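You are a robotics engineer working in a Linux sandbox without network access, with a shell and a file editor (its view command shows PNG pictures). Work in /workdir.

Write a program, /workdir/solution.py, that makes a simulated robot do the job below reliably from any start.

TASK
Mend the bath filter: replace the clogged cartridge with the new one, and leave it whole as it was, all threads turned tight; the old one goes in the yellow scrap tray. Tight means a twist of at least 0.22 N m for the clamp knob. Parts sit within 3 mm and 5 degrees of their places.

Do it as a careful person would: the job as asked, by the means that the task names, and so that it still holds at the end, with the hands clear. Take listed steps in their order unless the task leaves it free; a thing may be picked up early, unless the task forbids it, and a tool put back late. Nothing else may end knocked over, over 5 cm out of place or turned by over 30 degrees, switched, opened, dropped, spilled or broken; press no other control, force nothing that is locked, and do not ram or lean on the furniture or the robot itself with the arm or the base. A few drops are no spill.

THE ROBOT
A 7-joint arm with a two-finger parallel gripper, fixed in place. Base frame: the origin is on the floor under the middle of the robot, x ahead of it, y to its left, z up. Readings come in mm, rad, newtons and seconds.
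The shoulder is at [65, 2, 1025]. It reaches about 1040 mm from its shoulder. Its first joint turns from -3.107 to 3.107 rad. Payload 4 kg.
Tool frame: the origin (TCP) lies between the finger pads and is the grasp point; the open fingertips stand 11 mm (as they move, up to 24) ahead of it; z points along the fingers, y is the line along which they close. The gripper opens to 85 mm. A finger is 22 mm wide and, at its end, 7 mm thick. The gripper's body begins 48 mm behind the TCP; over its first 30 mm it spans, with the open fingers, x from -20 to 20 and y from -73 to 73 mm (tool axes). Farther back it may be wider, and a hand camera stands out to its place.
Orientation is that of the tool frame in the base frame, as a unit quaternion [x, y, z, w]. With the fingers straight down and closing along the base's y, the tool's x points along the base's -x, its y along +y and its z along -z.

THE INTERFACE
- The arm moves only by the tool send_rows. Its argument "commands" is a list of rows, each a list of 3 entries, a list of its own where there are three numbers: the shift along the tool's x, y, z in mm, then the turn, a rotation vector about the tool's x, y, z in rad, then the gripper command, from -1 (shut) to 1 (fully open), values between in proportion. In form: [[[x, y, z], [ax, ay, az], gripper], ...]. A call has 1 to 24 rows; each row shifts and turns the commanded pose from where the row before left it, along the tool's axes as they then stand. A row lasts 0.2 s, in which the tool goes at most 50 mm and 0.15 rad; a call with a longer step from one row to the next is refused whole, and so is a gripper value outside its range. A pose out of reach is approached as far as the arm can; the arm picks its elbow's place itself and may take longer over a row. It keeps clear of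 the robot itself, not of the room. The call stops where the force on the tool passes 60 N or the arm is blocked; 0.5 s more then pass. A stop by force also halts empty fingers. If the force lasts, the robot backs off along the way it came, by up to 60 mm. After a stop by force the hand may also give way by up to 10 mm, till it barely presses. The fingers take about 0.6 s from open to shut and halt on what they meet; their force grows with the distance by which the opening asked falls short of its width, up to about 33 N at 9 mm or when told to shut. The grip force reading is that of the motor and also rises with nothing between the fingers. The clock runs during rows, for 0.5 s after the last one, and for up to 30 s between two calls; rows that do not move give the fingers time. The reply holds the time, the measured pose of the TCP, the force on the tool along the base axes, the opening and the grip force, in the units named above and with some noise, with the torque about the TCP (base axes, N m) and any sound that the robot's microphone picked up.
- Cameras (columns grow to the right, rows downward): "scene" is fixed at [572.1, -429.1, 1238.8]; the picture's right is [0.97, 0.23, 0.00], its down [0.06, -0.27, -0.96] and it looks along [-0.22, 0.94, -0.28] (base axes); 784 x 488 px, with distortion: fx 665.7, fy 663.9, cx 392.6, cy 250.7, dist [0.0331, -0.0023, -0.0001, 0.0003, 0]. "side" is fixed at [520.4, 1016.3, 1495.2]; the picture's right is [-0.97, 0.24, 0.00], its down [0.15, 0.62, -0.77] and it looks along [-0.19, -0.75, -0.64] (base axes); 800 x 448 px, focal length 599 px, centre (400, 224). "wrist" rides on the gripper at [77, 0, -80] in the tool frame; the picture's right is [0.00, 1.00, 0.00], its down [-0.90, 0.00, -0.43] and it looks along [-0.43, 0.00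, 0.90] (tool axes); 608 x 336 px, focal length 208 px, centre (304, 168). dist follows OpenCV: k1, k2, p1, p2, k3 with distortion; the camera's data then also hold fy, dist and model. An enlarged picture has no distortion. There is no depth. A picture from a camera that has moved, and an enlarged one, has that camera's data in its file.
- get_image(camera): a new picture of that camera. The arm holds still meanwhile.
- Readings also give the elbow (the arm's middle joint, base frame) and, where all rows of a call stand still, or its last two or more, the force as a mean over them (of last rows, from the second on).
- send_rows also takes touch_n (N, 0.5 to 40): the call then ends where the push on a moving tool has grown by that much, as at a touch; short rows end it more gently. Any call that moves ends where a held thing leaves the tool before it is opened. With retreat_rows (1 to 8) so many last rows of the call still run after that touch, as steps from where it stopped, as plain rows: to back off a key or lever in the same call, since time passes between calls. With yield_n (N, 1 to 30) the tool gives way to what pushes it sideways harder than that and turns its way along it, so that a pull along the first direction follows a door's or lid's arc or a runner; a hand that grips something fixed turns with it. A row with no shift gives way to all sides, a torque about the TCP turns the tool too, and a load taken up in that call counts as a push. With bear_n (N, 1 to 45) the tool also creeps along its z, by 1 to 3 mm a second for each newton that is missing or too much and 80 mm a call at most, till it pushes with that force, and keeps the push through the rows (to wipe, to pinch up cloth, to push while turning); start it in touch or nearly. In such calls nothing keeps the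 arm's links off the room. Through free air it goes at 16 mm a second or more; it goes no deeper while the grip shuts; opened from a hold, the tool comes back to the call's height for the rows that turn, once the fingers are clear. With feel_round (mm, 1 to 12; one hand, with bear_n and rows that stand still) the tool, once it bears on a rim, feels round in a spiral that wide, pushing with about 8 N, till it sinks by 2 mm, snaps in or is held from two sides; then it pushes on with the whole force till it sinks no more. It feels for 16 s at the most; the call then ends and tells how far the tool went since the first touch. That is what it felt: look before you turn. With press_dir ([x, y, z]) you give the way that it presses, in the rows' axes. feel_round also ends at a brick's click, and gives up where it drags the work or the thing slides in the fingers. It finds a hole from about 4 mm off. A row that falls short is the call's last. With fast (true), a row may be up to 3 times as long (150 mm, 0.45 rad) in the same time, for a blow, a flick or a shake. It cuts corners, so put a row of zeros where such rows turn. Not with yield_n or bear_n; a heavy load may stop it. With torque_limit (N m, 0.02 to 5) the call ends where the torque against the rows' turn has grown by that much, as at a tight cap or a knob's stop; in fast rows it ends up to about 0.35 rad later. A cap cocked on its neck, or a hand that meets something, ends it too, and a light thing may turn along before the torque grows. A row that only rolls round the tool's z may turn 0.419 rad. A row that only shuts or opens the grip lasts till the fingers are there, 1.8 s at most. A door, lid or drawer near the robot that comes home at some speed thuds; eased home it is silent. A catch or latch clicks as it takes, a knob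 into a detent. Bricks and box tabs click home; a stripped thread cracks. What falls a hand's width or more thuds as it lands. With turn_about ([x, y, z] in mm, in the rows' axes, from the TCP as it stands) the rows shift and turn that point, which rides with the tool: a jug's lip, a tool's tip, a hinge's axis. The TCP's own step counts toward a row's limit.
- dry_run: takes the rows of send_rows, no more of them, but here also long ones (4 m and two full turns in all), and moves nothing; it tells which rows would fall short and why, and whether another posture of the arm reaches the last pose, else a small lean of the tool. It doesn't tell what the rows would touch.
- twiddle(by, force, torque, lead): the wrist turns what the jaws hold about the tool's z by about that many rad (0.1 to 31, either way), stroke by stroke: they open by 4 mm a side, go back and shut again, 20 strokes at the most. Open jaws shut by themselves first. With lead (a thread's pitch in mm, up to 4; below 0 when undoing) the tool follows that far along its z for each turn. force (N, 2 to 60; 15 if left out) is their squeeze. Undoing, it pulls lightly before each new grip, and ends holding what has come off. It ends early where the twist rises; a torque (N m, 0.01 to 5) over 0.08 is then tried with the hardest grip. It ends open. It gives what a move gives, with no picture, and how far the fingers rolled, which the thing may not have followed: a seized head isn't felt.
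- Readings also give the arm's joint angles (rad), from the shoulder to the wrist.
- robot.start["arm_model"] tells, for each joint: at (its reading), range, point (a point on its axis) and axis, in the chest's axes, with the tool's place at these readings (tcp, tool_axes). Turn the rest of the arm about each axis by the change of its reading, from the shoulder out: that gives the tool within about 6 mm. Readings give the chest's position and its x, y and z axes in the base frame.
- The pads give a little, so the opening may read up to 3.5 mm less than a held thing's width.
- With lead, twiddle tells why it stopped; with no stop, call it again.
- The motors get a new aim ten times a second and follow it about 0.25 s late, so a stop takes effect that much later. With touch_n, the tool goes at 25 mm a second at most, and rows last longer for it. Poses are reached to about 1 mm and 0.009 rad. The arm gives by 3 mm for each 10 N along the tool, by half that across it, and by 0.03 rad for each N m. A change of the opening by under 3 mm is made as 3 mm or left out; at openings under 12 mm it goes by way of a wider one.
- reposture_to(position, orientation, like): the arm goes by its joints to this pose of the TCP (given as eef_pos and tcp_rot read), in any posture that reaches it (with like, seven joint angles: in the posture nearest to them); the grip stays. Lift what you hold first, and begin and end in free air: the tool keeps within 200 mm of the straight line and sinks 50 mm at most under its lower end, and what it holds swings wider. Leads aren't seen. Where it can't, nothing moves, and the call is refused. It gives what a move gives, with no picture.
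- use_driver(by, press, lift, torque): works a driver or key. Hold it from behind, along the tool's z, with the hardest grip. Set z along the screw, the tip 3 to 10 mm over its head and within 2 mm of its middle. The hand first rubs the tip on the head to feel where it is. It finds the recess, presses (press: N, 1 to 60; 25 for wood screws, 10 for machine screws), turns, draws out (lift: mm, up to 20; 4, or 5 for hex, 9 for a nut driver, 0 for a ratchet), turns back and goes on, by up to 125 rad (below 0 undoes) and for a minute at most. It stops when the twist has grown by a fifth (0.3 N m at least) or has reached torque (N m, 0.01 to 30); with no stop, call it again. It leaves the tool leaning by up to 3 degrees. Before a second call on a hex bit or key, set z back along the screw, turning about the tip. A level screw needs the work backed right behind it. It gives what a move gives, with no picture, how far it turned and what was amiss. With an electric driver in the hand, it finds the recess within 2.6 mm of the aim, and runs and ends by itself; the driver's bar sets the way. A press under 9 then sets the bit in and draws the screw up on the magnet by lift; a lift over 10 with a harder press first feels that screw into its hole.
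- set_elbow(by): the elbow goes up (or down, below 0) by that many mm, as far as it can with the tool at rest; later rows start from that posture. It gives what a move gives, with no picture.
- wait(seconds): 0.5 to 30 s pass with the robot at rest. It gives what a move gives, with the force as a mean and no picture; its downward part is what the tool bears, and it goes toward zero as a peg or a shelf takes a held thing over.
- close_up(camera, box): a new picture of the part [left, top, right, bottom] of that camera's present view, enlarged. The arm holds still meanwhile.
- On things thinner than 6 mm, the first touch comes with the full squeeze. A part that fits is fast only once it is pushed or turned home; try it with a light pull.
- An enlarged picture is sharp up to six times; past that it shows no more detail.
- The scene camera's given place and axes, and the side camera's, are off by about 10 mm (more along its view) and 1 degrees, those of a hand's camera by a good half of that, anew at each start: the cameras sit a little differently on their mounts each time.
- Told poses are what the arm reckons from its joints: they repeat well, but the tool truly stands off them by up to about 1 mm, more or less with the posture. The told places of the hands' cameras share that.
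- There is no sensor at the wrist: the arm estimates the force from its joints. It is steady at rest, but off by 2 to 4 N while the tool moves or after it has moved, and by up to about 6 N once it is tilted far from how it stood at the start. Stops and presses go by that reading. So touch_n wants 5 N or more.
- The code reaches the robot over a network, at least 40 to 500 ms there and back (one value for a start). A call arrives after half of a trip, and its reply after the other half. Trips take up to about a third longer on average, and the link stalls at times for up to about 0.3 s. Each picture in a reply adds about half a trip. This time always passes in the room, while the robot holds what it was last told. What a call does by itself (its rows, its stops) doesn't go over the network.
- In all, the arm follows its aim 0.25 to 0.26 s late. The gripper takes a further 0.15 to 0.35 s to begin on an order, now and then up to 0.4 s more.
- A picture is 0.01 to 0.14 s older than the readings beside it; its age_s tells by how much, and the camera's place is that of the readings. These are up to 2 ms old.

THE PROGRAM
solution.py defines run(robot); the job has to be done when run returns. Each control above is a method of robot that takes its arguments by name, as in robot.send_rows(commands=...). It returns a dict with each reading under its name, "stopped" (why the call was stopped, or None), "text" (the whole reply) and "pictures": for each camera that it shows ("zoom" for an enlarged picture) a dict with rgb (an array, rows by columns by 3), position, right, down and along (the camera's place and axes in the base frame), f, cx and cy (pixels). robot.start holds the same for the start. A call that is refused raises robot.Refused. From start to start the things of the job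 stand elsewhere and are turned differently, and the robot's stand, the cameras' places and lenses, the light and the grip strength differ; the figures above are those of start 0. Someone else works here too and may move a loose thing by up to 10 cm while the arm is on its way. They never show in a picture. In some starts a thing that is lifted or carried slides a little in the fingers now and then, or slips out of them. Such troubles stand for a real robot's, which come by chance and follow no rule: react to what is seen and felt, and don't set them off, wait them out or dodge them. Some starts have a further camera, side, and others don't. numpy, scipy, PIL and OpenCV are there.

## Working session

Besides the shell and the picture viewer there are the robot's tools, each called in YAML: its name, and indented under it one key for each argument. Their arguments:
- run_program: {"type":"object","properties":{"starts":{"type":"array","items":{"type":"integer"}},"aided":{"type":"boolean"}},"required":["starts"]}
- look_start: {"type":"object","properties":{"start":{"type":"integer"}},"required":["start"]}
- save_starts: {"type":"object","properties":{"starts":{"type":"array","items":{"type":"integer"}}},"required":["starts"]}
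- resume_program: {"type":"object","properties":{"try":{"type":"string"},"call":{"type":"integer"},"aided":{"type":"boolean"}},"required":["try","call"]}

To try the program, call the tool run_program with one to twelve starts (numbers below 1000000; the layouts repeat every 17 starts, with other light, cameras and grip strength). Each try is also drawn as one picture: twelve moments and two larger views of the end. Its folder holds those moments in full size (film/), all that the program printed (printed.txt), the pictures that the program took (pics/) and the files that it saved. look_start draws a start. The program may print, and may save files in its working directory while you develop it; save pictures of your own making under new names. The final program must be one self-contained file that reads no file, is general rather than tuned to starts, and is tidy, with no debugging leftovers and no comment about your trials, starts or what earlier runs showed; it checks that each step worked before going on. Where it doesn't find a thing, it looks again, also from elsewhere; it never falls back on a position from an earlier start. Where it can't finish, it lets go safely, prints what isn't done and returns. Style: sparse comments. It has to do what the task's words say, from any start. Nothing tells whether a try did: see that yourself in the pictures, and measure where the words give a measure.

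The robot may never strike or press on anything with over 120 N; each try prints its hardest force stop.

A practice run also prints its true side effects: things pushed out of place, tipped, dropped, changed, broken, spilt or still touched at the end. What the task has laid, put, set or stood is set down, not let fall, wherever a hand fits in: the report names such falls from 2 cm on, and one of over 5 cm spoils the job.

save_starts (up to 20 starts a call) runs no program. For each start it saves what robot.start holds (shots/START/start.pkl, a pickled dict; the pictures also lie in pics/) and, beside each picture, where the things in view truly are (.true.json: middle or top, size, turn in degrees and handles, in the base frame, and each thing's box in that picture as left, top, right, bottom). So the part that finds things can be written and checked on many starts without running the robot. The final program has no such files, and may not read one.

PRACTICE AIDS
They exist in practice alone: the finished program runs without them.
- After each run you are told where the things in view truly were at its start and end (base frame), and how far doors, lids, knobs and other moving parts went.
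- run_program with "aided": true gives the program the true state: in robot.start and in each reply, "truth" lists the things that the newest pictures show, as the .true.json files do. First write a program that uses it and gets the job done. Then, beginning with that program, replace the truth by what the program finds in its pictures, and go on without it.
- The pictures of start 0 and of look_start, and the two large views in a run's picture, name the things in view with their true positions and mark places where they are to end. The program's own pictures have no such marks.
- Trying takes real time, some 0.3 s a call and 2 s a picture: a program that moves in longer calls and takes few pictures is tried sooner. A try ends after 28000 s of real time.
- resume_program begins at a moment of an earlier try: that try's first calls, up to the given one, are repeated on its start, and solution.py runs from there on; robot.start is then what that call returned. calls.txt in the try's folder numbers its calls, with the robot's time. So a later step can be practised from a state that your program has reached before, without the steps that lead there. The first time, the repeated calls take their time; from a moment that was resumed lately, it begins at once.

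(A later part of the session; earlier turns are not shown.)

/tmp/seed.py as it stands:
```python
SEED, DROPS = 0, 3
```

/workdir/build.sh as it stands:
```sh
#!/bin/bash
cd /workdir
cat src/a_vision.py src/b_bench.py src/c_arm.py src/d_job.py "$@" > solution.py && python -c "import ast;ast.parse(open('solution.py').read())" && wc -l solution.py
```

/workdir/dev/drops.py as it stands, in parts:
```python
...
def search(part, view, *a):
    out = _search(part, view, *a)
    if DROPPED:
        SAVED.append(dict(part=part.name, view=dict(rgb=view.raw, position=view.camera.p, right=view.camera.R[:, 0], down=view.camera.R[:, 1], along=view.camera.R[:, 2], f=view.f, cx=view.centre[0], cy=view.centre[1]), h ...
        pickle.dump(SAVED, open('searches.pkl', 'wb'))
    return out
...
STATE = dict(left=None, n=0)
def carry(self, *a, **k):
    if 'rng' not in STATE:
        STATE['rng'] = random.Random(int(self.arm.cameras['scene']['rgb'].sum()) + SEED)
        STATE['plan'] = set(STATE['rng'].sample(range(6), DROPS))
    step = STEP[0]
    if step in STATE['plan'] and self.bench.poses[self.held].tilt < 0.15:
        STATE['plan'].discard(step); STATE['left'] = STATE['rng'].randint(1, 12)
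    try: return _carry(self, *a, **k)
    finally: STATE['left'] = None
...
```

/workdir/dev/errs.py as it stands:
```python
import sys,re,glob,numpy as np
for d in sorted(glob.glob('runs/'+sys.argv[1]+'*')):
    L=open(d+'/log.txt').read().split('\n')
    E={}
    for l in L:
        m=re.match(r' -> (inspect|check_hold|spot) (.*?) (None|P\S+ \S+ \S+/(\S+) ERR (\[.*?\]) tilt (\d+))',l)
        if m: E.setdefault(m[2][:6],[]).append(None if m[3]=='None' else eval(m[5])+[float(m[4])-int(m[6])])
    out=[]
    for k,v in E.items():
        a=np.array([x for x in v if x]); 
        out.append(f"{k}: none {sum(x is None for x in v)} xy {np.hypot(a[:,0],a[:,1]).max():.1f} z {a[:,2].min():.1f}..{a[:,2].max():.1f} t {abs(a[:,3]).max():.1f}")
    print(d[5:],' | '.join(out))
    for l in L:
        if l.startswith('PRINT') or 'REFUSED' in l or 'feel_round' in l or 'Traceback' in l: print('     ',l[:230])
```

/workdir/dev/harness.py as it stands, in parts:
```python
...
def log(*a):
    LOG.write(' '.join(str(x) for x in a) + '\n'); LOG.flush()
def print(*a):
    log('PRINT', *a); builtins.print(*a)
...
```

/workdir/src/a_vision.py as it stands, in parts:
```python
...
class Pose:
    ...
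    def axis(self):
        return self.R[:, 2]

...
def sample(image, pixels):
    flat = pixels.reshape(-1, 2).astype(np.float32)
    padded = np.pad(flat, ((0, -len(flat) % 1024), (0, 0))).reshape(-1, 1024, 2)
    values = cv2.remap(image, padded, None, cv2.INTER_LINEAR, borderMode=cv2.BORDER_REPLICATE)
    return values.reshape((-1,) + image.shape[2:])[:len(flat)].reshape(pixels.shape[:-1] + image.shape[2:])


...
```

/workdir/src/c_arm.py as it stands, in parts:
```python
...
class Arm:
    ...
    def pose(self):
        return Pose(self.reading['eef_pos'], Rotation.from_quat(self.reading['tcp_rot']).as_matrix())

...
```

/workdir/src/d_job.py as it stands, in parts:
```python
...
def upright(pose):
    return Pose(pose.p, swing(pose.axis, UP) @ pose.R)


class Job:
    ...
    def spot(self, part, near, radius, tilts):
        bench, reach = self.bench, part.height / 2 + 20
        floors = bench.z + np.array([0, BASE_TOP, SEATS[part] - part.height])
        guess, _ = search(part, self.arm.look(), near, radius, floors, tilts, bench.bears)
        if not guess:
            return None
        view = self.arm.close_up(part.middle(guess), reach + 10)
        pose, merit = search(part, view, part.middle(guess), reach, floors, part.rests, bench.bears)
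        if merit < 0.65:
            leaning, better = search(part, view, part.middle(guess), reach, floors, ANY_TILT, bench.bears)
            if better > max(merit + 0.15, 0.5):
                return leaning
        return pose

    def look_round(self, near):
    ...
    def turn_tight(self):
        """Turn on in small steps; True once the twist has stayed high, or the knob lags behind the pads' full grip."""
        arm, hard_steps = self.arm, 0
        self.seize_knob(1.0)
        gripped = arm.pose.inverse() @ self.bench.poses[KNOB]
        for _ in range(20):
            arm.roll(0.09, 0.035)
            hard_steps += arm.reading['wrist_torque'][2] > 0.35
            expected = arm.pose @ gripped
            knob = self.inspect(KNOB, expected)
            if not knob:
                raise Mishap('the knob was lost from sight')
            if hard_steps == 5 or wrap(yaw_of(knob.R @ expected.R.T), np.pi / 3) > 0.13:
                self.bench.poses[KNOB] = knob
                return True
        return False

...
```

run_program:
  starts: [101,102,105,106,107,108,109,110,111,112,113,3003]
  aided: true

```text
start 101: the program ran to its end; ended at 607 s after 450 calls; force stops 0; side effects: none; picture: runs/028_start101/film.png
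truly, at the start (base frame, mm): new cartridge middle [561.0, 142.0, 810.0], turned -37.0 degrees; filter bowl middle [424.0, 311.0, 862.0], turned -45.0 degrees; clamp knob middle [424.0, 311.0, 941.0], turned -45.0 degrees; clogged cartridge middle [424.0, 311.0, 854.0], turned -45.0 degrees; yellow scrap tray top [261.0, 437.0, 764.0], turned -52.0 degrees; yellow scrap tray middle [261.0, 437.0, 777.0], turned -52.0 degrees; filter base middle [424.0, 311.0, 850.0], turned -45.0 degrees
truly, at the end (base frame, mm): new cartridge middle [425.0, 312.0, 854.0], turned -12.0 degrees; filter bowl middle [425.0, 312.0, 862.0], turned -45.0 degrees; clamp knob middle [424.0, 312.0, 941.0], turned -52.0 degrees; clogged cartridge middle [255.0, 439.0, 814.0], turned -19.0 degrees; yellow scrap tray top [261.0, 437.0, 764.0], turned -52.0 degrees; filter base middle [424.0, 312.0, 850.0], turned -45.0 degrees; yellow scrap tray middle [261.0, 437.0, 777.0], turned -52.0 degrees
The filter is mended.

start 102: the program ran to its end; ended at 817 s after 457 calls; force stops 0; side effects: none; picture: runs/028_start102/film.png
truly, at the start (base frame, mm): new cartridge middle [600.0, 332.0, 810.0], turned 74.0 degrees; filter bowl middle [495.0, 453.0, 862.0], turned -45.0 degrees; clamp knob middle [495.0, 453.0, 941.0], turned -45.0 degrees; clogged cartridge middle [495.0, 453.0, 854.0], turned -45.0 degrees; yellow scrap tray top [258.0, 563.0, 764.0], turned -41.0 degrees
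truly, at the end (base frame, mm): new cartridge middle [495.0, 454.0, 854.0], turned 87.0 degrees; filter bowl middle [496.0, 454.0, 862.0], turned -47.0 degrees; clamp knob middle [496.0, 454.0, 941.0], turned 10.0 degrees; clogged cartridge middle [255.0, 565.0, 814.0], turned -19.0 degrees; yellow scrap tray top [259.0, 563.0, 764.0], turned -41.0 degrees; filter base middle [496.0, 454.0, 850.0], turned -46.0 degrees; yellow scrap tray middle [259.0, 563.0, 777.0], turned -41.0 degrees
Mishap: the clamp knob has moved.
The filter is mended.

start 105: the program ran to its end; ended at 627 s after 457 calls; force stops 0; side effects: none; picture: runs/028_start105/film.png
truly, at the start (base frame, mm): new cartridge middle [758.0, 126.0, 810.0], turned 17.0 degrees; filter bowl middle [601.0, 276.0, 862.0], turned -45.0 degrees; clamp knob middle [601.0, 276.0, 941.0], turned -45.0 degrees; clogged cartridge middle [601.0, 276.0, 854.0], turned -45.0 degrees; yellow scrap tray top [370.0, 396.0, 764.0], turned -81.0 degrees; yellow scrap tray middle [370.0, 396.0, 777.0], turned -81.0 degrees
truly, at the end (base frame, mm): new cartridge middle [601.0, 277.0, 854.0], turned 39.0 degrees; filter bowl middle [602.0, 276.0, 862.0], turned -45.0 degrees; clamp knob middle [602.0, 276.0, 941.0], turned -62.0 degrees; clogged cartridge middle [369.0, 397.0, 814.0], turned -20.0 degrees; yellow scrap tray top [370.0, 396.0, 764.0], turned -81.0 degrees; filter base middle [602.0, 276.0, 850.0], turned -45.0 degrees; yellow scrap tray middle [370.0, 396.0, 777.0], turned -81.0 degrees
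The filter is mended.

start 106: the program ran to its end; ended at 706 s after 460 calls; force stops 0; side effects: none; picture: runs/028_start106/film.png
truly, at the start (base frame, mm): new cartridge middle [719.0, 283.0, 810.0], turned -82.0 degrees; filter bowl middle [566.0, 382.0, 862.0], turned -45.0 degrees; clamp knob middle [566.0, 382.0, 941.0], turned -45.0 degrees; clogged cartridge middle [566.0, 382.0, 854.0], turned -45.0 degrees; yellow scrap tray top [337.0, 541.0, 764.0], turned -64.0 degrees
truly, at the end (base frame, mm): new cartridge middle [567.0, 382.0, 854.0], turned -68.0 degrees; filter bowl middle [567.0, 382.0, 862.0], turned -45.0 degrees; clamp knob middle [566.0, 382.0, 941.0], turned -51.0 degrees; clogged cartridge middle [330.0, 541.0, 814.0], turned -17.0 degrees; yellow scrap tray top [337.0, 541.0, 764.0], turned -64.0 degrees; filter base middle [566.0, 382.0, 850.0], turned -45.0 degrees
Mishap: the new cartridge has moved.
The filter is mended.

start 107: the program ran to its end; ended at 649 s after 493 calls; force stops 0; side effects: none; picture: runs/028_start107/film.png
truly, at the start (base frame, mm): new cartridge middle [614.0, 275.0, 810.0], turned 28.0 degrees; filter bowl middle [459.0, 347.0, 862.0], turned -45.0 degrees; clamp knob middle [459.0, 347.0, 941.0], turned -45.0 degrees; clogged cartridge middle [459.0, 347.0, 854.0], turned -45.0 degrees; yellow scrap tray top [279.0, 533.0, 764.0], turned -50.0 degrees; filter base middle [459.0, 347.0, 850.0], turned -45.0 degrees
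truly, at the end (base frame, mm): new cartridge middle [459.0, 347.0, 854.0], turned 45.0 degrees; filter bowl middle [460.0, 347.0, 862.0], turned -41.0 degrees; clamp knob middle [460.0, 347.0, 941.0], turned -42.0 degrees; clogged cartridge middle [280.0, 534.0, 814.0], turned -60.0 degrees; yellow scrap tray top [279.0, 534.0, 764.0], turned -50.0 degrees; filter base middle [460.0, 347.0, 850.0], turned -45.0 degrees; yellow scrap tray middle [279.0, 534.0, 777.0], turned -50.0 degrees
Mishap: stopped in row 5: the held thing left the tool; the commanded pose is now the measured one.
Mishap: stopped in row 2: the held thing left the tool; the commanded pose is now the measured one.
The filter is mended.

start 108: the program ran to its end; ended at 824 s after 545 calls; force stops 0; side effects: none; picture: runs/028_start108/film.png
truly, at the start (base frame, mm): new cartridge middle [502.0, 143.0, 810.0], turned -145.0 degrees; filter bowl middle [424.0, 311.0, 862.0], turned -45.0 degrees; clamp knob middle [424.0, 311.0, 941.0], turned -45.0 degrees; clogged cartridge middle [424.0, 311.0, 854.0], turned -45.0 degrees; yellow scrap tray top [246.0, 440.0, 764.0], turned -30.0 degrees; filter base middle [424.0, 311.0, 850.0], turned -45.0 degrees
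truly, at the end (base frame, mm): new cartridge middle [424.0, 311.0, 854.0], turned 86.0 degrees; filter bowl middle [424.0, 311.0, 862.0], turned -42.0 degrees; clamp knob middle [424.0, 311.0, 941.0], turned -54.0 degrees; clogged cartridge middle [244.0, 439.0, 814.0], turned -17.0 degrees; yellow scrap tray top [246.0, 441.0, 764.0], turned -30.0 degrees; filter base middle [424.0, 311.0, 850.0], turned -45.0 degrees; yellow scrap tray middle [246.0, 441.0, 777.0], turned -30.0 degrees
Mishap: stopped in row 5: the held thing left the tool; the commanded pose is now the measured one.
Mishap: stopped in row 5: the held thing left the tool; the commanded pose is now the measured one.
Mishap: the clamp knob has moved.
The filter is mended.

start 109: the program ran to its end; ended at 683 s after 453 calls; force stops 0; side effects: none; picture: runs/028_start109/film.png
truly, at the start (base frame, mm): new cartridge middle [618.0, 149.0, 810.0], turned 115.0 degrees; filter bowl middle [601.0, 347.0, 862.0], turned -45.0 degrees; clamp knob middle [601.0, 347.0, 941.0], turned -45.0 degrees; clogged cartridge middle [601.0, 347.0, 854.0], turned -45.0 degrees; yellow scrap tray top [451.0, 509.0, 764.0], turned -53.0 degrees; yellow scrap tray middle [451.0, 509.0, 777.0], turned -53.0 degrees; filter base middle [601.0, 347.0, 850.0], turned -45.0 degrees
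truly, at the end (base frame, mm): new cartridge middle [602.0, 349.0, 854.0], turned 132.0 degrees; filter bowl middle [602.0, 348.0, 862.0], turned -45.0 degrees; clamp knob middle [602.0, 348.0, 941.0], turned -64.0 degrees; clogged cartridge middle [445.0, 510.0, 814.0], turned -23.0 degrees; yellow scrap tray top [451.0, 509.0, 764.0], turned -53.0 degrees; filter base middle [602.0, 348.0, 850.0], turned -46.0 degrees; yellow scrap tray middle [451.0, 509.0, 777.0], turned -53.0 degrees
The filter is mended.

start 110: the program ran to its end; ended at 668 s after 461 calls; force stops 0; side effects: none; picture: runs/028_start110/film.png
truly, at the start (base frame, mm): new cartridge middle [743.0, 295.0, 810.0], turned 153.0 degrees; filter bowl middle [495.0, 453.0, 862.0], turned -45.0 degrees; clamp knob middle [495.0, 453.0, 941.0], turned -45.0 degrees; clogged cartridge middle [495.0, 453.0, 854.0], turned -45.0 degrees; yellow scrap tray top [292.0, 596.0, 764.0], turned -24.0 degrees
truly, at the end (base frame, mm): new cartridge middle [495.0, 453.0, 854.0], turned 177.0 degrees; filter bowl middle [494.0, 453.0, 862.0], turned -45.0 degrees; clamp knob middle [495.0, 453.0, 941.0], turned -83.0 degrees; clogged cartridge middle [291.0, 600.0, 814.0], turned -22.0 degrees; yellow scrap tray top [292.0, 596.0, 764.0], turned -24.0 degrees; filter base middle [495.0, 453.0, 850.0], turned -45.0 degrees; yellow scrap tray middle [292.0, 596.0, 777.0], turned -24.0 degrees
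The filter is mended.

start 111: the program ran to its end; ended at 687 s after 451 calls; force stops 0; side effects: none; picture: runs/028_start111/film.png
truly, at the start (base frame, mm): new cartridge middle [685.0, 103.0, 810.0], turned -43.0 degrees; filter bowl middle [495.0, 241.0, 862.0], turned -45.0 degrees; clamp knob middle [495.0, 241.0, 941.0], turned -45.0 degrees; clogged cartridge middle [495.0, 241.0, 854.0], turned -45.0 degrees; yellow scrap tray top [282.0, 344.0, 764.0], turned -83.0 degrees
truly, at the end (base frame, mm): new cartridge middle [495.0, 241.0, 854.0], turned -27.0 degrees; filter bowl middle [496.0, 242.0, 862.0], turned -48.0 degrees; clamp knob middle [496.0, 241.0, 941.0], turned -68.0 degrees; clogged cartridge middle [279.0, 341.0, 814.0], turned -17.0 degrees; yellow scrap tray top [282.0, 344.0, 764.0], turned -83.0 degrees; filter base middle [496.0, 241.0, 850.0], turned -50.0 degrees; yellow scrap tray middle [282.0, 344.0, 777.0], turned -83.0 degrees
The filter is mended.

start 112: the program ran to its end; ended at 724 s after 447 calls; force stops 0; side effects: none; picture: runs/028_start112/film.png
truly, at the start (base frame, mm): new cartridge middle [627.0, 189.0, 810.0], turned 149.0 degrees; filter bowl middle [530.0, 417.0, 862.0], turned -45.0 degrees; clamp knob middle [530.0, 417.0, 941.0], turned -45.0 degrees; clogged cartridge middle [530.0, 417.0, 854.0], turned -45.0 degrees; yellow scrap tray top [296.0, 528.0, 764.0], turned -61.0 degrees
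truly, at the end (base frame, mm): new cartridge middle [529.0, 415.0, 854.0], turned 173.0 degrees; filter bowl middle [530.0, 415.0, 862.0], turned -46.0 degrees; clamp knob middle [530.0, 415.0, 941.0], turned -54.0 degrees; clogged cartridge middle [295.0, 525.0, 814.0], turned -20.0 degrees; yellow scrap tray top [296.0, 528.0, 764.0], turned -61.0 degrees; filter base middle [530.0, 415.0, 850.0], turned -46.0 degrees; yellow scrap tray middle [296.0, 528.0, 777.0], turned -61.0 degrees
The filter is mended.

start 113: the program ran to its end; ended at 603 s after 449 calls; force stops 0; side effects: none; picture: runs/028_start113/film.png
truly, at the start (base frame, mm): new cartridge middle [791.0, 181.0, 810.0], turned -142.0 degrees; filter bowl middle [601.0, 347.0, 862.0], turned -45.0 degrees; clamp knob middle [601.0, 347.0, 941.0], turned -45.0 degrees; clogged cartridge middle [601.0, 347.0, 854.0], turned -45.0 degrees; yellow scrap tray top [382.0, 490.0, 764.0], turned -67.0 degrees
truly, at the end (base frame, mm): new cartridge middle [600.0, 346.0, 854.0], turned -124.0 degrees; filter bowl middle [600.0, 347.0, 862.0], turned -44.0 degrees; clamp knob middle [601.0, 346.0, 941.0], turned -63.0 degrees; clogged cartridge middle [381.0, 486.0, 814.0], turned -21.0 degrees; yellow scrap tray top [383.0, 490.0, 764.0], turned -67.0 degrees; filter base middle [601.0, 346.0, 850.0], turned -45.0 degrees; yellow scrap tray middle [383.0, 490.0, 777.0], turned -67.0 degrees
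The filter is mended.

start 3003: the program ran to its end; ended at 811 s after 455 calls; force stops 0; side effects: none; picture: runs/028_start3003/film.png
truly, at the start (base frame, mm): new cartridge middle [791.0, 181.0, 810.0], turned -142.0 degrees; filter bowl middle [601.0, 347.0, 862.0], turned -45.0 degrees; clamp knob middle [601.0, 347.0, 941.0], turned -45.0 degrees; clogged cartridge middle [601.0, 347.0, 854.0], turned -45.0 degrees; yellow scrap tray top [382.0, 490.0, 764.0], turned -67.0 degrees; filter base middle [601.0, 347.0, 850.0], turned -45.0 degrees
truly, at the end (base frame, mm): new cartridge middle [600.0, 348.0, 854.0], turned -125.0 degrees; filter bowl middle [601.0, 348.0, 862.0], turned -46.0 degrees; clamp knob middle [601.0, 347.0, 941.0], turned -61.0 degrees; clogged cartridge middle [381.0, 491.0, 814.0], turned -20.0 degrees; yellow scrap tray top [383.0, 490.0, 764.0], turned -67.0 degrees; filter base middle [601.0, 347.0, 850.0], turned -46.0 degrees; yellow scrap tray middle [383.0, 490.0, 777.0], turned -67.0 degrees
The filter is mended.
```

```bash
cd /workdir && python dev/errs.py 028; cat > dev/tight.sh <<'X'
for d in runs/$1_*; do echo -n "${d:14} "; awk '/^start_thread/{f=1} f' $d/log.txt | python3 -c "
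import sys,re
out=[];g=0
for l in sys.stdin:
    if l.startswith('turn_tight'): out.append('|T')
    if l.startswith('is_scrapped'): break
    if l.startswith('BASE'): out.append('B'+l.split('],')[1].strip())
    m=re.search(r'send (\d+) (\{.*?\})? ?t .* F \[.*?\] (\S+) o (\S+) (\S+)',l)
    if m and (m[1]=='3' or m[2]): out.append(m[3]+('L' if m[2] else '')); g=max(g,float(m[5]))
i=out.index('|T') if '|T' in out else 0
print(' '.join(out[i-2:]), 'grip', g)
"; done
X
bash dev/tight.sh 028
```

```text
028_start101 new ca: none 0 xy 1.9 z -0.2..0.3 t 0.4 | clamp : none 0 xy 1.8 z -1.0..0.7 t 1.3 | filter: none 0 xy 1.9 z -0.6..0.3 t 0.8 | clogge: none 0 xy 2.1 z -0.0..1.1 t 0.3
      PRINT The filter is mended.
028_start102 new ca: none 0 xy 1.6 z 1.3..1.8 t 1.0 | clamp : none 1 xy 1.8 z 0.8..2.0 t 1.3 | filter: none 0 xy 1.0 z 0.4..1.6 t 0.6 | clogge: none 0 xy 1.8 z 0.8..2.6 t 0.7
      PRINT Mishap: the clamp knob has moved.
      PRINT The filter is mended.
028_start105 new ca: none 0 xy 1.9 z 0.2..1.2 t 0.8 | clamp : none 0 xy 1.4 z -0.3..1.2 t 1.5 | filter: none 0 xy 1.5 z -0.4..1.0 t 0.4 | clogge: none 0 xy 1.4 z 0.3..1.6 t 0.5
      PRINT The filter is mended.
028_start106 new ca: none 1 xy 2.2 z -1.4..-0.2 t 0.5 | clamp : none 0 xy 0.9 z -1.3..-0.2 t 1.6 | filter: none 0 xy 1.2 z -1.5..-0.6 t 0.9 | clogge: none 0 xy 1.6 z -1.3..0.8 t 0.4
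      PRINT Mishap: the new cartridge has moved.
      PRINT The filter is mended.
028_start107 new ca: none 0 xy 2.9 z 1.0..2.7 t 1.7 | clamp : none 0 xy 1.3 z 0.8..2.2 t 1.4 | filter: none 0 xy 1.8 z 0.6..1.7 t 0.3 | clogge: none 0 xy 13.6 z 0.9..14.4 t 176.0
      PRINT Mishap: stopped in row 5: the held thing left the tool; the commanded pose is now the measured one.
      PRINT Mishap: stopped in row 2: the held thing left the tool; the commanded pose is now the measured one.
      PRINT The filter is mended.
028_start108 new ca: none 0 xy 1.6 z -1.0..6.1 t 1.1 | clamp : none 1 xy 1.5 z -0.2..1.2 t 2.8 | filter: none 0 xy 1.6 z 0.1..1.4 t 1.5 | clogge: none 0 xy 0.9 z 0.6..2.1 t 0.4
      PRINT Mishap: stopped in row 5: the held thing left the tool; the commanded pose is now the measured one.
      PRINT Mishap: stopped in row 5: the held thing left the tool; the commanded pose is now the measured one.
      PRINT Mishap: the clamp knob has moved.
      PRINT The filter is mended.
028_start109 new ca: none 0 xy 2.6 z -1.1..1.1 t 0.4 | clamp : none 0 xy 2.1 z -1.5..-0.3 t 1.8 | filter: none 0 xy 2.1 z -1.7..-0.8 t 0.9 | clogge: none 0 xy 2.1 z -1.2..0.6 t 0.7
      PRINT The filter is mended.
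028_start110 new ca: none 0 xy 2.2 z 0.4..2.3 t 0.4 | clamp : none 0 xy 1.7 z -0.4..1.0 t 1.1 | filter: none 0 xy 1.9 z -0.2..0.7 t 0.5 | clogge: none 0 xy 2.1 z -0.2..1.6 t 0.4
      PRINT The filter is mended.
028_start111 new ca: none 0 xy 3.6 z -0.3..0.4 t 0.5 | clamp : none 0 xy 1.6 z -0.8..0.6 t 1.5 | filter: none 0 xy 2.1 z -0.9..-0.2 t 0.7 | clogge: none 0 xy 1.7 z -0.4..1.3 t 0.4
      PRINT The filter is mended.
028_start112 new ca: none 0 xy 1.8 z 0.1..1.0 t 0.8 | clamp : none 0 xy 0.9 z -0.2..1.7 t 3.0 | filter: none 0 xy 0.9 z -0.1..0.6 t 0.6 | clogge: none 0 xy 1.6 z 0.1..2.4 t 0.8
      PRINT The filter is mended.
028_start113 new ca: none 0 xy 1.2 z 0.2..1.2 t 0.7 | clamp : none 0 xy 1.4 z 0.1..1.2 t 0.8 | filter: none 0 xy 1.9 z -0.2..0.9 t 1.2 | clogge: none 0 xy 1.1 z 0.0..1.6 t 0.9
      PRINT The filter is mended.
028_start3003 new ca: none 0 xy 2.5 z 1.9..3.7 t 0.9 | clamp : none 0 xy 1.1 z 1.4..2.8 t 1.2 | filter: none 0 xy 1.3 z 1.7..2.4 t 0.7 | clogge: none 0 xy 1.6 z 1.9..3.2 t 0.6
      PRINT The filter is mended.
101 -0.01L -0.21L |T 0.17 0.44 0.35 0.86 0.56 -0.02 grip 30.2
102 0.07L -0.32L |T B-45.0) B-45.0) 0.65 B-45.0) 0.61 B-46.0) 0.84 0.59 1.03 -0.09 grip 41.0
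105 0.11L -0.15L |T 0.42 0.64 0.77 0.44 0.12 grip 28.1
106 0.06L 0.04L |T 0.43 0.66 0.46 0.8 0.33 0.58 0.03 grip 26.3
107 0.1L -0.54L |T 0.6 0.67 -0.08 grip 24.4
108 -0.1L -0.43L |T 0.5 0.35 0.64 0.51 0.75 0.58 -0.09 grip 32.2
109 -0.01L -0.32L |T 0.47 0.57 B-45.0) 0.35 B-46.0) 0.49 B-46.0) 0.81 0.8 -0.12 grip 34.6
110 0.12L -0.09L |T 0.55 B-45.0) 0.46 0.79 0.89 1.07 0.02 grip 39.2
111 0.17L -0.19L |T 0.69 B-45.0) 0.52 B-47.0) 0.64 B-48.0) 1.13 B-49.0) 1.01 B-50.0) 0.09 grip 43.3
112 -0.05L 0.0L |T 0.07 0.11 0.53 0.83 0.62 0.59 B-46.0) 0.58 B-46.0) -0.25 grip 30.3
113 0.03L -0.18L |T 0.58 B-45.0) 0.31 0.75 0.65 0.56 0.68 0.05 grip 35.3
3003 0.13L -0.2L |T 0.23 0.49 B-46.0) 0.63 0.94 0.53 0.63 -0.02 grip 33.4
```

```bash
cd /workdir && python3 - <<'E'
import glob,re
for d in sorted(glob.glob('runs/028*')):
    L=open(d+'/log.txt').read().split('\n')
    step='';out=[];n=0
    for l in L:
        w=l.split(' ')[0]
        if w in('undo_knob','scrap','fit','refit_knob','turn_tight','park','start_thread','take','calibrate','survey','recover','is_scrapped'): step=l[:12]
        if w=='BASE':
            b=eval(l[5:]); out.append(f'{step}:{b[0][0]:.0f},{b[0][1]:.0f},{b[1]:.0f}')
    print(d[14:],' '.join(out))
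E
grep -B3 -A12 'left the tool' runs/028_start107/log.txt | grep -v BASE | cut -c1-170 | head -70
```

```text
101 calibrate:424,311,-45 start_thread:424,312,-45
102 calibrate:495,453,-45 turn_tight:496,453,-45 turn_tight:495,453,-45 turn_tight:496,453,-45 turn_tight:496,454,-46
105 calibrate:601,276,-45 start_thread:602,276,-45
106 calibrate:566,382,-45
107 calibrate:459,347,-45 undo_knob:460,347,-45
108 calibrate:424,311,-45
109 calibrate:601,347,-45 turn_tight:601,348,-45 turn_tight:601,348,-46 turn_tight:602,348,-46
110 calibrate:495,453,-45 start_thread:495,454,-45 start_thread:495,453,-45 start_thread:495,454,-45 turn_tight:495,453,-45
111 calibrate:495,241,-45 turn_tight:495,240,-45 turn_tight:495,242,-47 turn_tight:495,242,-48 turn_tight:496,241,-49 turn_tight:496,241,-50
112 calibrate:530,417,-45 turn_tight:530,416,-46 turn_tight:530,415,-46
113 calibrate:601,347,-45 turn_tight:601,346,-45
3003 calibrate:601,347,-45 turn_tight:601,347,-46
lift clogged cartridge
   #222 pic54 {'camera': 'wrist', 'box': [122, 83, 467, 274]}
 -> check_hold clogged cartridge P[460.1, 348.6, 905.2]/0.3 ERR [0.3, 1.8, 1.2] tilt 0 yaw -45.0 m0.56 m0.56 m0.38
   #223 send 10  t 281.2 [460.4, 347.9, 960.4] F [1.4, -1.8, 0.4] -0.07 o 7.6 23.7 j [0.3, 0.8, -0.9, 1.3, 0.6, 1.4, -0.4] stopped in row 5: the held thing left the tool;
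 !! lift stopped in row 5: the held thing left the tool; the commanded pose is now the measured one
 !! take stopped in row 5: the held thing left the tool; the commanded pose is now the measured one
 !! scrap stopped in row 5: the held thing left the tool; the commanded pose is now the measured one
PRINT Mishap: stopped in row 5: the held thing left the tool; the commanded pose is now the measured one.
recover clogged cartridge
   #224 send 1  t 283.1 [460.3, 347.9, 960.4] F [1.4, -1.7, 0.1] -0.05 o 84.2 0.0 j [0.3, 0.8, -0.9, 1.3, 0.6, 1.4, -0.4] 
locate clogged cartridge [460.3, 347.9, 960.4]
   #225 send 1  t 283.9 [460.3, 347.9, 961.3] F [0.7, -1.3, -0.3] -0.11 o 84.2 0.1 j [0.3, 0.8, -0.9, 1.3, 0.6, 1.4, -0.4] 
   #226 send 5  t 285.5 [430.3, 321.6, 1131.6] F [1.2, 0.7, 0.5] -0.02 o 84.2 0.1 j [-0.1, 0.3, -1.1, 1.4, 0.4, 1.2, -0.3] 
   #227 repo 0 {'position': [430.1974039500682, 321.5592765654656, 1131.50494535267]} t 288.6 [430.3, 321.6, 1131.8] F [-0.4, -0.8, -1.0] 0.01 o 84.2 0.1 j [0.5, 0.2, -0.
   #228 pic55 {'camera': 'wrist'}
   #229 pic56 {'camera': 'wrist', 'box': [222, 108, 378, 194]}
 -> spot clogged cartridge P[460.2, 357.2, 806.4]/174.5 ERR [0.8, 5.4, 2.2] tilt 0 yaw -42.0 m0.46 m0.00 m0.00
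scrap clogged cartridge
is_scrapped clogged cartridge
locate_tray [275.78, 535.58, 761.5]
--
lift new cartridge
   #285 pic74 {'camera': 'wrist', 'box': [125, 85, 466, 273]}
 -> check_hold new cartridge P[614.3, 276.8, 861.4]/0.3 ERR [0.5, 0.9, 1.4] tilt 0 yaw 28.0 m0.81 m0.82 m0.48
   #286 send 2  t 350.8 [614.9, 276.0, 882.6] F [0.8, -0.4, 0.2] -0.12 o 45.2 0.1 j [0.5, 0.9, 0.1, 1.0, -0.1, 1.2, 0.1] stopped in row 2: the held thing left the tool; t
 !! lift stopped in row 2: the held thing left the tool; the commanded pose is now the measured one
 !! take stopped in row 2: the held thing left the tool; the commanded pose is now the measured one
 !! fit stopped in row 2: the held thing left the tool; the commanded pose is now the measured one
PRINT Mishap: stopped in row 2: the held thing left the tool; the commanded pose is now the measured one.
recover new cartridge
   #287 send 1  t 352.1 [615.0, 276.1, 882.3] F [0.9, -0.2, -0.4] 0.07 o 84.2 0.2 j [0.5, 0.9, 0.1, 1.0, -0.1, 1.2, 0.1] 
locate new cartridge [615.0, 276.1, 882.3]
   #288 send 2  t 353.1 [614.8, 275.5, 961.8] F [-0.3, 0.8, -1.5] 0.03 o 84.2 0.1 j [0.5, 0.8, 0.1, 0.9, -0.1, 1.4, 0.1] 
   #289 send 5  t 354.7 [579.2, 258.3, 1131.6] F [1.4, 0.5, 0.7] 0.28 o 84.2 0.1 j [0.5, 0.4, 0.1, 1.2, -0.1, 1.2, 0.0] 
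   #290 repo 0 {'position': [579.1995100080775, 258.25833762402556, 1131.50494535267]} t 355.8 [579.7, 258.0, 1131.4] F [1.0, 1.1, 0.5] 0.15 o 84.2 0.0 j [0.5, 0.4, 0.0, 
   #291 send 1  t 356.6 [578.8, 258.5, 1130.9] F [0.9, 0.3, 1.0] 0.06 o 84.2 0.0 j [0.5, 0.4, 0.0, 1.2, -0.0, 1.2, 0.0] 
   #292 pic75 {'camera': 'wrist'}
   #293 pic76 {'camera': 'wrist', 'box': [228, 110, 369, 188]}
 -> spot new cartridge P[614.9, 277.2, 861.5]/1.7 ERR [1.2, 2.6, 1.5] tilt 0 yaw 31.0 m0.00 m1.00 m1.00
fit new cartridge
take new cartridge
```

```bash
cd /workdir && sed -n '/^recover clogged/,/^fit new/p' runs/028_start107/log.txt | grep -v '^   #' | grep -v BASE | cut -c1-170; echo; grep -v '^   #' runs/028_start108/log.txt | grep -B4 -A14 'PRINT Mishap' | grep -v BASE | cut -c1-150 | head -70
```

```text
recover clogged cartridge
locate clogged cartridge [460.3, 347.9, 960.4]
 -> spot clogged cartridge P[460.2, 357.2, 806.4]/174.5 ERR [0.8, 5.4, 2.2] tilt 0 yaw -42.0 m0.46 m0.00 m0.00
scrap clogged cartridge
is_scrapped clogged cartridge
locate_tray [275.78, 535.58, 761.5]
 -> inspect clogged cartridge P[452.0, 362.4, 818.5]/176.0 ERR [-6.5, 11.9, 14.4] tilt 0 yaw -42.0 m0.00 m0.00 m0.43
 -> is_scrapped clogged cartridge False 
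take clogged cartridge
approach clogged cartridge
 -> inspect clogged cartridge P[463.3, 355.3, 807.3]/175.5 ERR [2.3, 5.0, 3.2] tilt 0 yaw -42.0 m0.00 m0.43 m0.43
 -> inspect clogged cartridge P[463.6, 355.2, 808.5]/175.7 ERR [2.5, 5.1, 4.4] tilt 0 yaw -42.0 m0.43 m0.43 m0.40
 -> inspect clogged cartridge P[463.9, 355.2, 807.2]/175.7 ERR [2.8, 5.1, 3.1] tilt 0 yaw -42.0 m0.43 m0.40 m0.38
lift clogged cartridge
 -> check_hold clogged cartridge P[463.5, 348.8, 907.2]/3.4 ERR [1.8, 4.7, 2.3] tilt 2 yaw -43.0 m0.32 m0.00 m0.00
secure
 -> check_hold clogged cartridge P[463.9, 348.1, 1052.0]/1.7 ERR [0.4, 1.2, 1.0] tilt 2 yaw -43.0 m0.59 m0.59 m0.36
carry ([279.78, 535.58, 765.5]) 60
 -> carry clogged cartridge P[279.8, 535.6, 865.5]/0.0 ERR [-0.2, 0.6, -59.5] tilt 0 yaw -60.0
 -> check_hold clogged cartridge P[280.1, 536.3, 925.3]/0.1 ERR [0.1, 1.3, 1.3] tilt 0 yaw -60.0 m0.60 m0.60 m0.37
 -> check_hold clogged cartridge P[280.2, 535.9, 877.9]/0.4 ERR [0.5, 1.8, 0.9] tilt 0 yaw -60.0 m0.59 m0.60 m0.00
touch_down P[279.8, 535.6, 865.5]/0.0 5
 -> check_hold clogged cartridge P[279.9, 535.8, 865.2]/0.2 ERR [0.0, 0.8, 1.2] tilt 0 yaw -60.0 m0.57 m0.57 m0.00
 -> touch_down clogged cartridge True 
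release
 -> inspect clogged cartridge P[280.2, 535.8, 865.4]/0.2 ERR [0.3, 2.0, 1.4] tilt 0 yaw -60.0 m0.57 m0.00 m0.68
is_scrapped clogged cartridge
locate_tray [279.78, 535.58, 761.5]
 -> inspect clogged cartridge P[280.5, 535.6, 866.4]/0.2 ERR [0.6, 1.8, 2.4] tilt 0 yaw -60.0 m0.00 m0.68 m0.64
 -> is_scrapped clogged cartridge True 
fit new cartridge

lift filter bowl
 -> check_hold filter bowl P[422.9, 312.1, 928.6]/0.3 ERR [0.3, -0.0, 0.6] tilt 0 yaw -45.0 m0.58 m0.58 m0.00
 !! lift stopped in row 5: the held thing left the tool; the commanded pose is now the measured one
 !! take stopped in row 5: the held thing left the tool; the commanded pose is now the measured one
PRINT Mishap: stopped in row 5: the held thing left the tool; the commanded pose is now the measured one.
recover filter bowl
locate filter bowl [423.6, 310.7, 991.9]
 -> spot filter bowl P[423.8, 310.9, 929.4]/1.5 ERR [0.2, 1.6, 1.4] tilt 0 yaw -45.0 m0.73 m0.00 m0.00
take filter bowl
approach filter bowl
 -> inspect filter bowl P[423.6, 310.7, 928.4]/0.3 ERR [-0.2, -0.1, 0.4] tilt 0 yaw -45.0 m0.00 m0.00 m0.64
 -> inspect filter bowl P[423.5, 311.0, 928.3]/0.3 ERR [-0.3, 0.2, 0.3] tilt 0 yaw -45.0 m0.00 m0.64 m0.66
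 -> inspect filter bowl P[423.2, 310.9, 928.5]/0.2 ERR [-0.6, 0.0, 0.5] tilt 0 yaw -45.0 m0.64 m0.66 m0.58
lift filter bowl
 -> check_hold filter bowl P[422.8, 311.7, 928.7]/0.2 ERR [-0.0, 0.8, 0.7] tilt 0 yaw -45.0 m0.57 m0.57 m0.00
secure
 -> check_hold filter bowl P[422.1, 312.3, 1085.2]/0.2 ERR [-0.7, 0.4, 0.2] tilt 0 yaw -45.0 m0.84 m0.00 m0.00
park
carry ([91.73, 519.36, 760.77] [131.73, 583.36, 760.77] [71.73, 579.36, 760.77]) 35 (P[0.0, 0.0, 132.0]/0.0)
--
carry ([423.57, 311.36, 955.77]) 0
 !! carry stopped in row 5: the held thing left the tool; the commanded pose is now the measured one
 !! bring_to_stud stopped in row 5: the held thing left the tool; the commanded pose is now the measured one
 !! fit stopped in row 5: the held thing left the tool; the commanded pose is now the measured one
PRINT Mishap: stopped in row 5: the held thing left the tool; the commanded pose is now the measured one.
recover new cartridge
locate new cartridge [502.4, 142.2, 1051.0]
 -> spot new cartridge P[617.9, 269.5, 794.0]/88.9 ERR [-1.3, -1.0, 6.1] tilt 90 yaw -173.0 m0.00 m0.00 m0.00
fit new cartridge
take new cartridge
approach new cartridge
 -> inspect new cartridge P[618.4, 271.3, 787.3]/90.1 ERR [-1.1, 0.7, 0.4] tilt 90 yaw -173.0 m0.00 m0.00 m0.76
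 -> inspect new cartridge P[618.8, 271.3, 787.2]/90.1 ERR [-0.7, 0.8, 0.3] tilt 90 yaw -173.0 m0.00 m0.76 m0.75
 -> inspect new cartridge P[619.1, 270.9, 787.0]/89.8 ERR [-0.2, 0.3, -0.2] tilt 90 yaw -173.0 m0.76 m0.75 m0.61
lift new cartridge
 -> check_hold new cartridge P[619.1, 270.5, 787.4]/89.9 ERR [-0.4, -0.0, 0.3] tilt 90 yaw -173.0 m0.56 m0.00 m0.00
secure
 -> check_hold new cartridge P[619.1, 270.5, 812.6]/89.7 ERR [-0.1, -0.0, 0.3] tilt 90 yaw -173.0 m0.67 m0.00 m0.00
park
--
 -> inspect clamp knob None  m0.00 m0.66 m0.00
 !! approach the clamp knob has moved
 !! take the clamp knob has moved
 !! refit_knob the clamp knob has moved
PRINT Mishap: the clamp knob has moved.
recover clamp knob
locate clamp knob [656.23, 190.74, 786.81]
 -> spot clamp knob P[678.8, 192.9, 785.8]/2.8 ERR [0.2, -0.1, -0.2] tilt 0 yaw -155.0 m0.73 m0.75 m0.72
refit_knob clamp knob
take clamp knob
approach clamp knob
 -> inspect clamp knob P[677.4, 192.7, 786.8]/0.5 ERR [-0.5, -0.3, 0.8] tilt 0 yaw -155.0 m0.75 m0.72 m1.00
 -> inspect clamp knob P[677.3, 192.8, 787.0]/1.0 ERR [-0.5, -0.2, 1.0] tilt 0 yaw -155.0 m0.72 m1.00 m1.00
 -> inspect clamp knob P[677.0, 192.8, 786.5]/0.9 ERR [-0.8, -0.2, 0.5] tilt 0 yaw -155.0 m1.00 m1.00 m1.00
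lift clamp knob
 -> check_hold clamp knob P[677.0, 193.0, 786.9]/1.3 ERR [-0.7, 0.0, 0.9] tilt 0 yaw -155.0 m1.00 m1.00 m0.00
secure
 -> check_hold clamp knob P[677.4, 192.9, 811.6]/1.3 ERR [-0.3, -0.1, 0.6] tilt 0 yaw -155.0 m1.00 m1.00 m0.00
start_thread
```

```bash
cd /workdir && python - <<'E'
def sub(s,a,b):
    assert s.count(a)==1,(s.count(a),a); return s.replace(a,b)
p='src/d_job.py'; s=open(p).read()
s=sub(s,'hard_steps == 5','hard_steps == 4')
s=sub(s,'''            if better > max(merit + 0.15, 0.5):
                return leaning
        return pose
''','''            if better > max(merit + 0.15, 0.5) and abs(leaning.axis[2]) < 0.98:
                return leaning
        return upright(pose) if pose and pose.tilt < 0.15 else pose
''')
open(p,'w').write(s)
p='dev/drops.py'; s=open(p).read()
s=sub(s,"set(STATE['rng'].sample(range(6), DROPS))","set(STATE['rng'].sample(range(1, 5), DROPS)) | ALWAYS")
open(p,'w').write(s)
E
echo "SEED, DROPS, ALWAYS = 1, 1, {0, 5}" > /tmp/seed.py; ./build.sh dev/harness.py dev/drops.py /tmp/seed.py
```

```text
1417 solution.py
```

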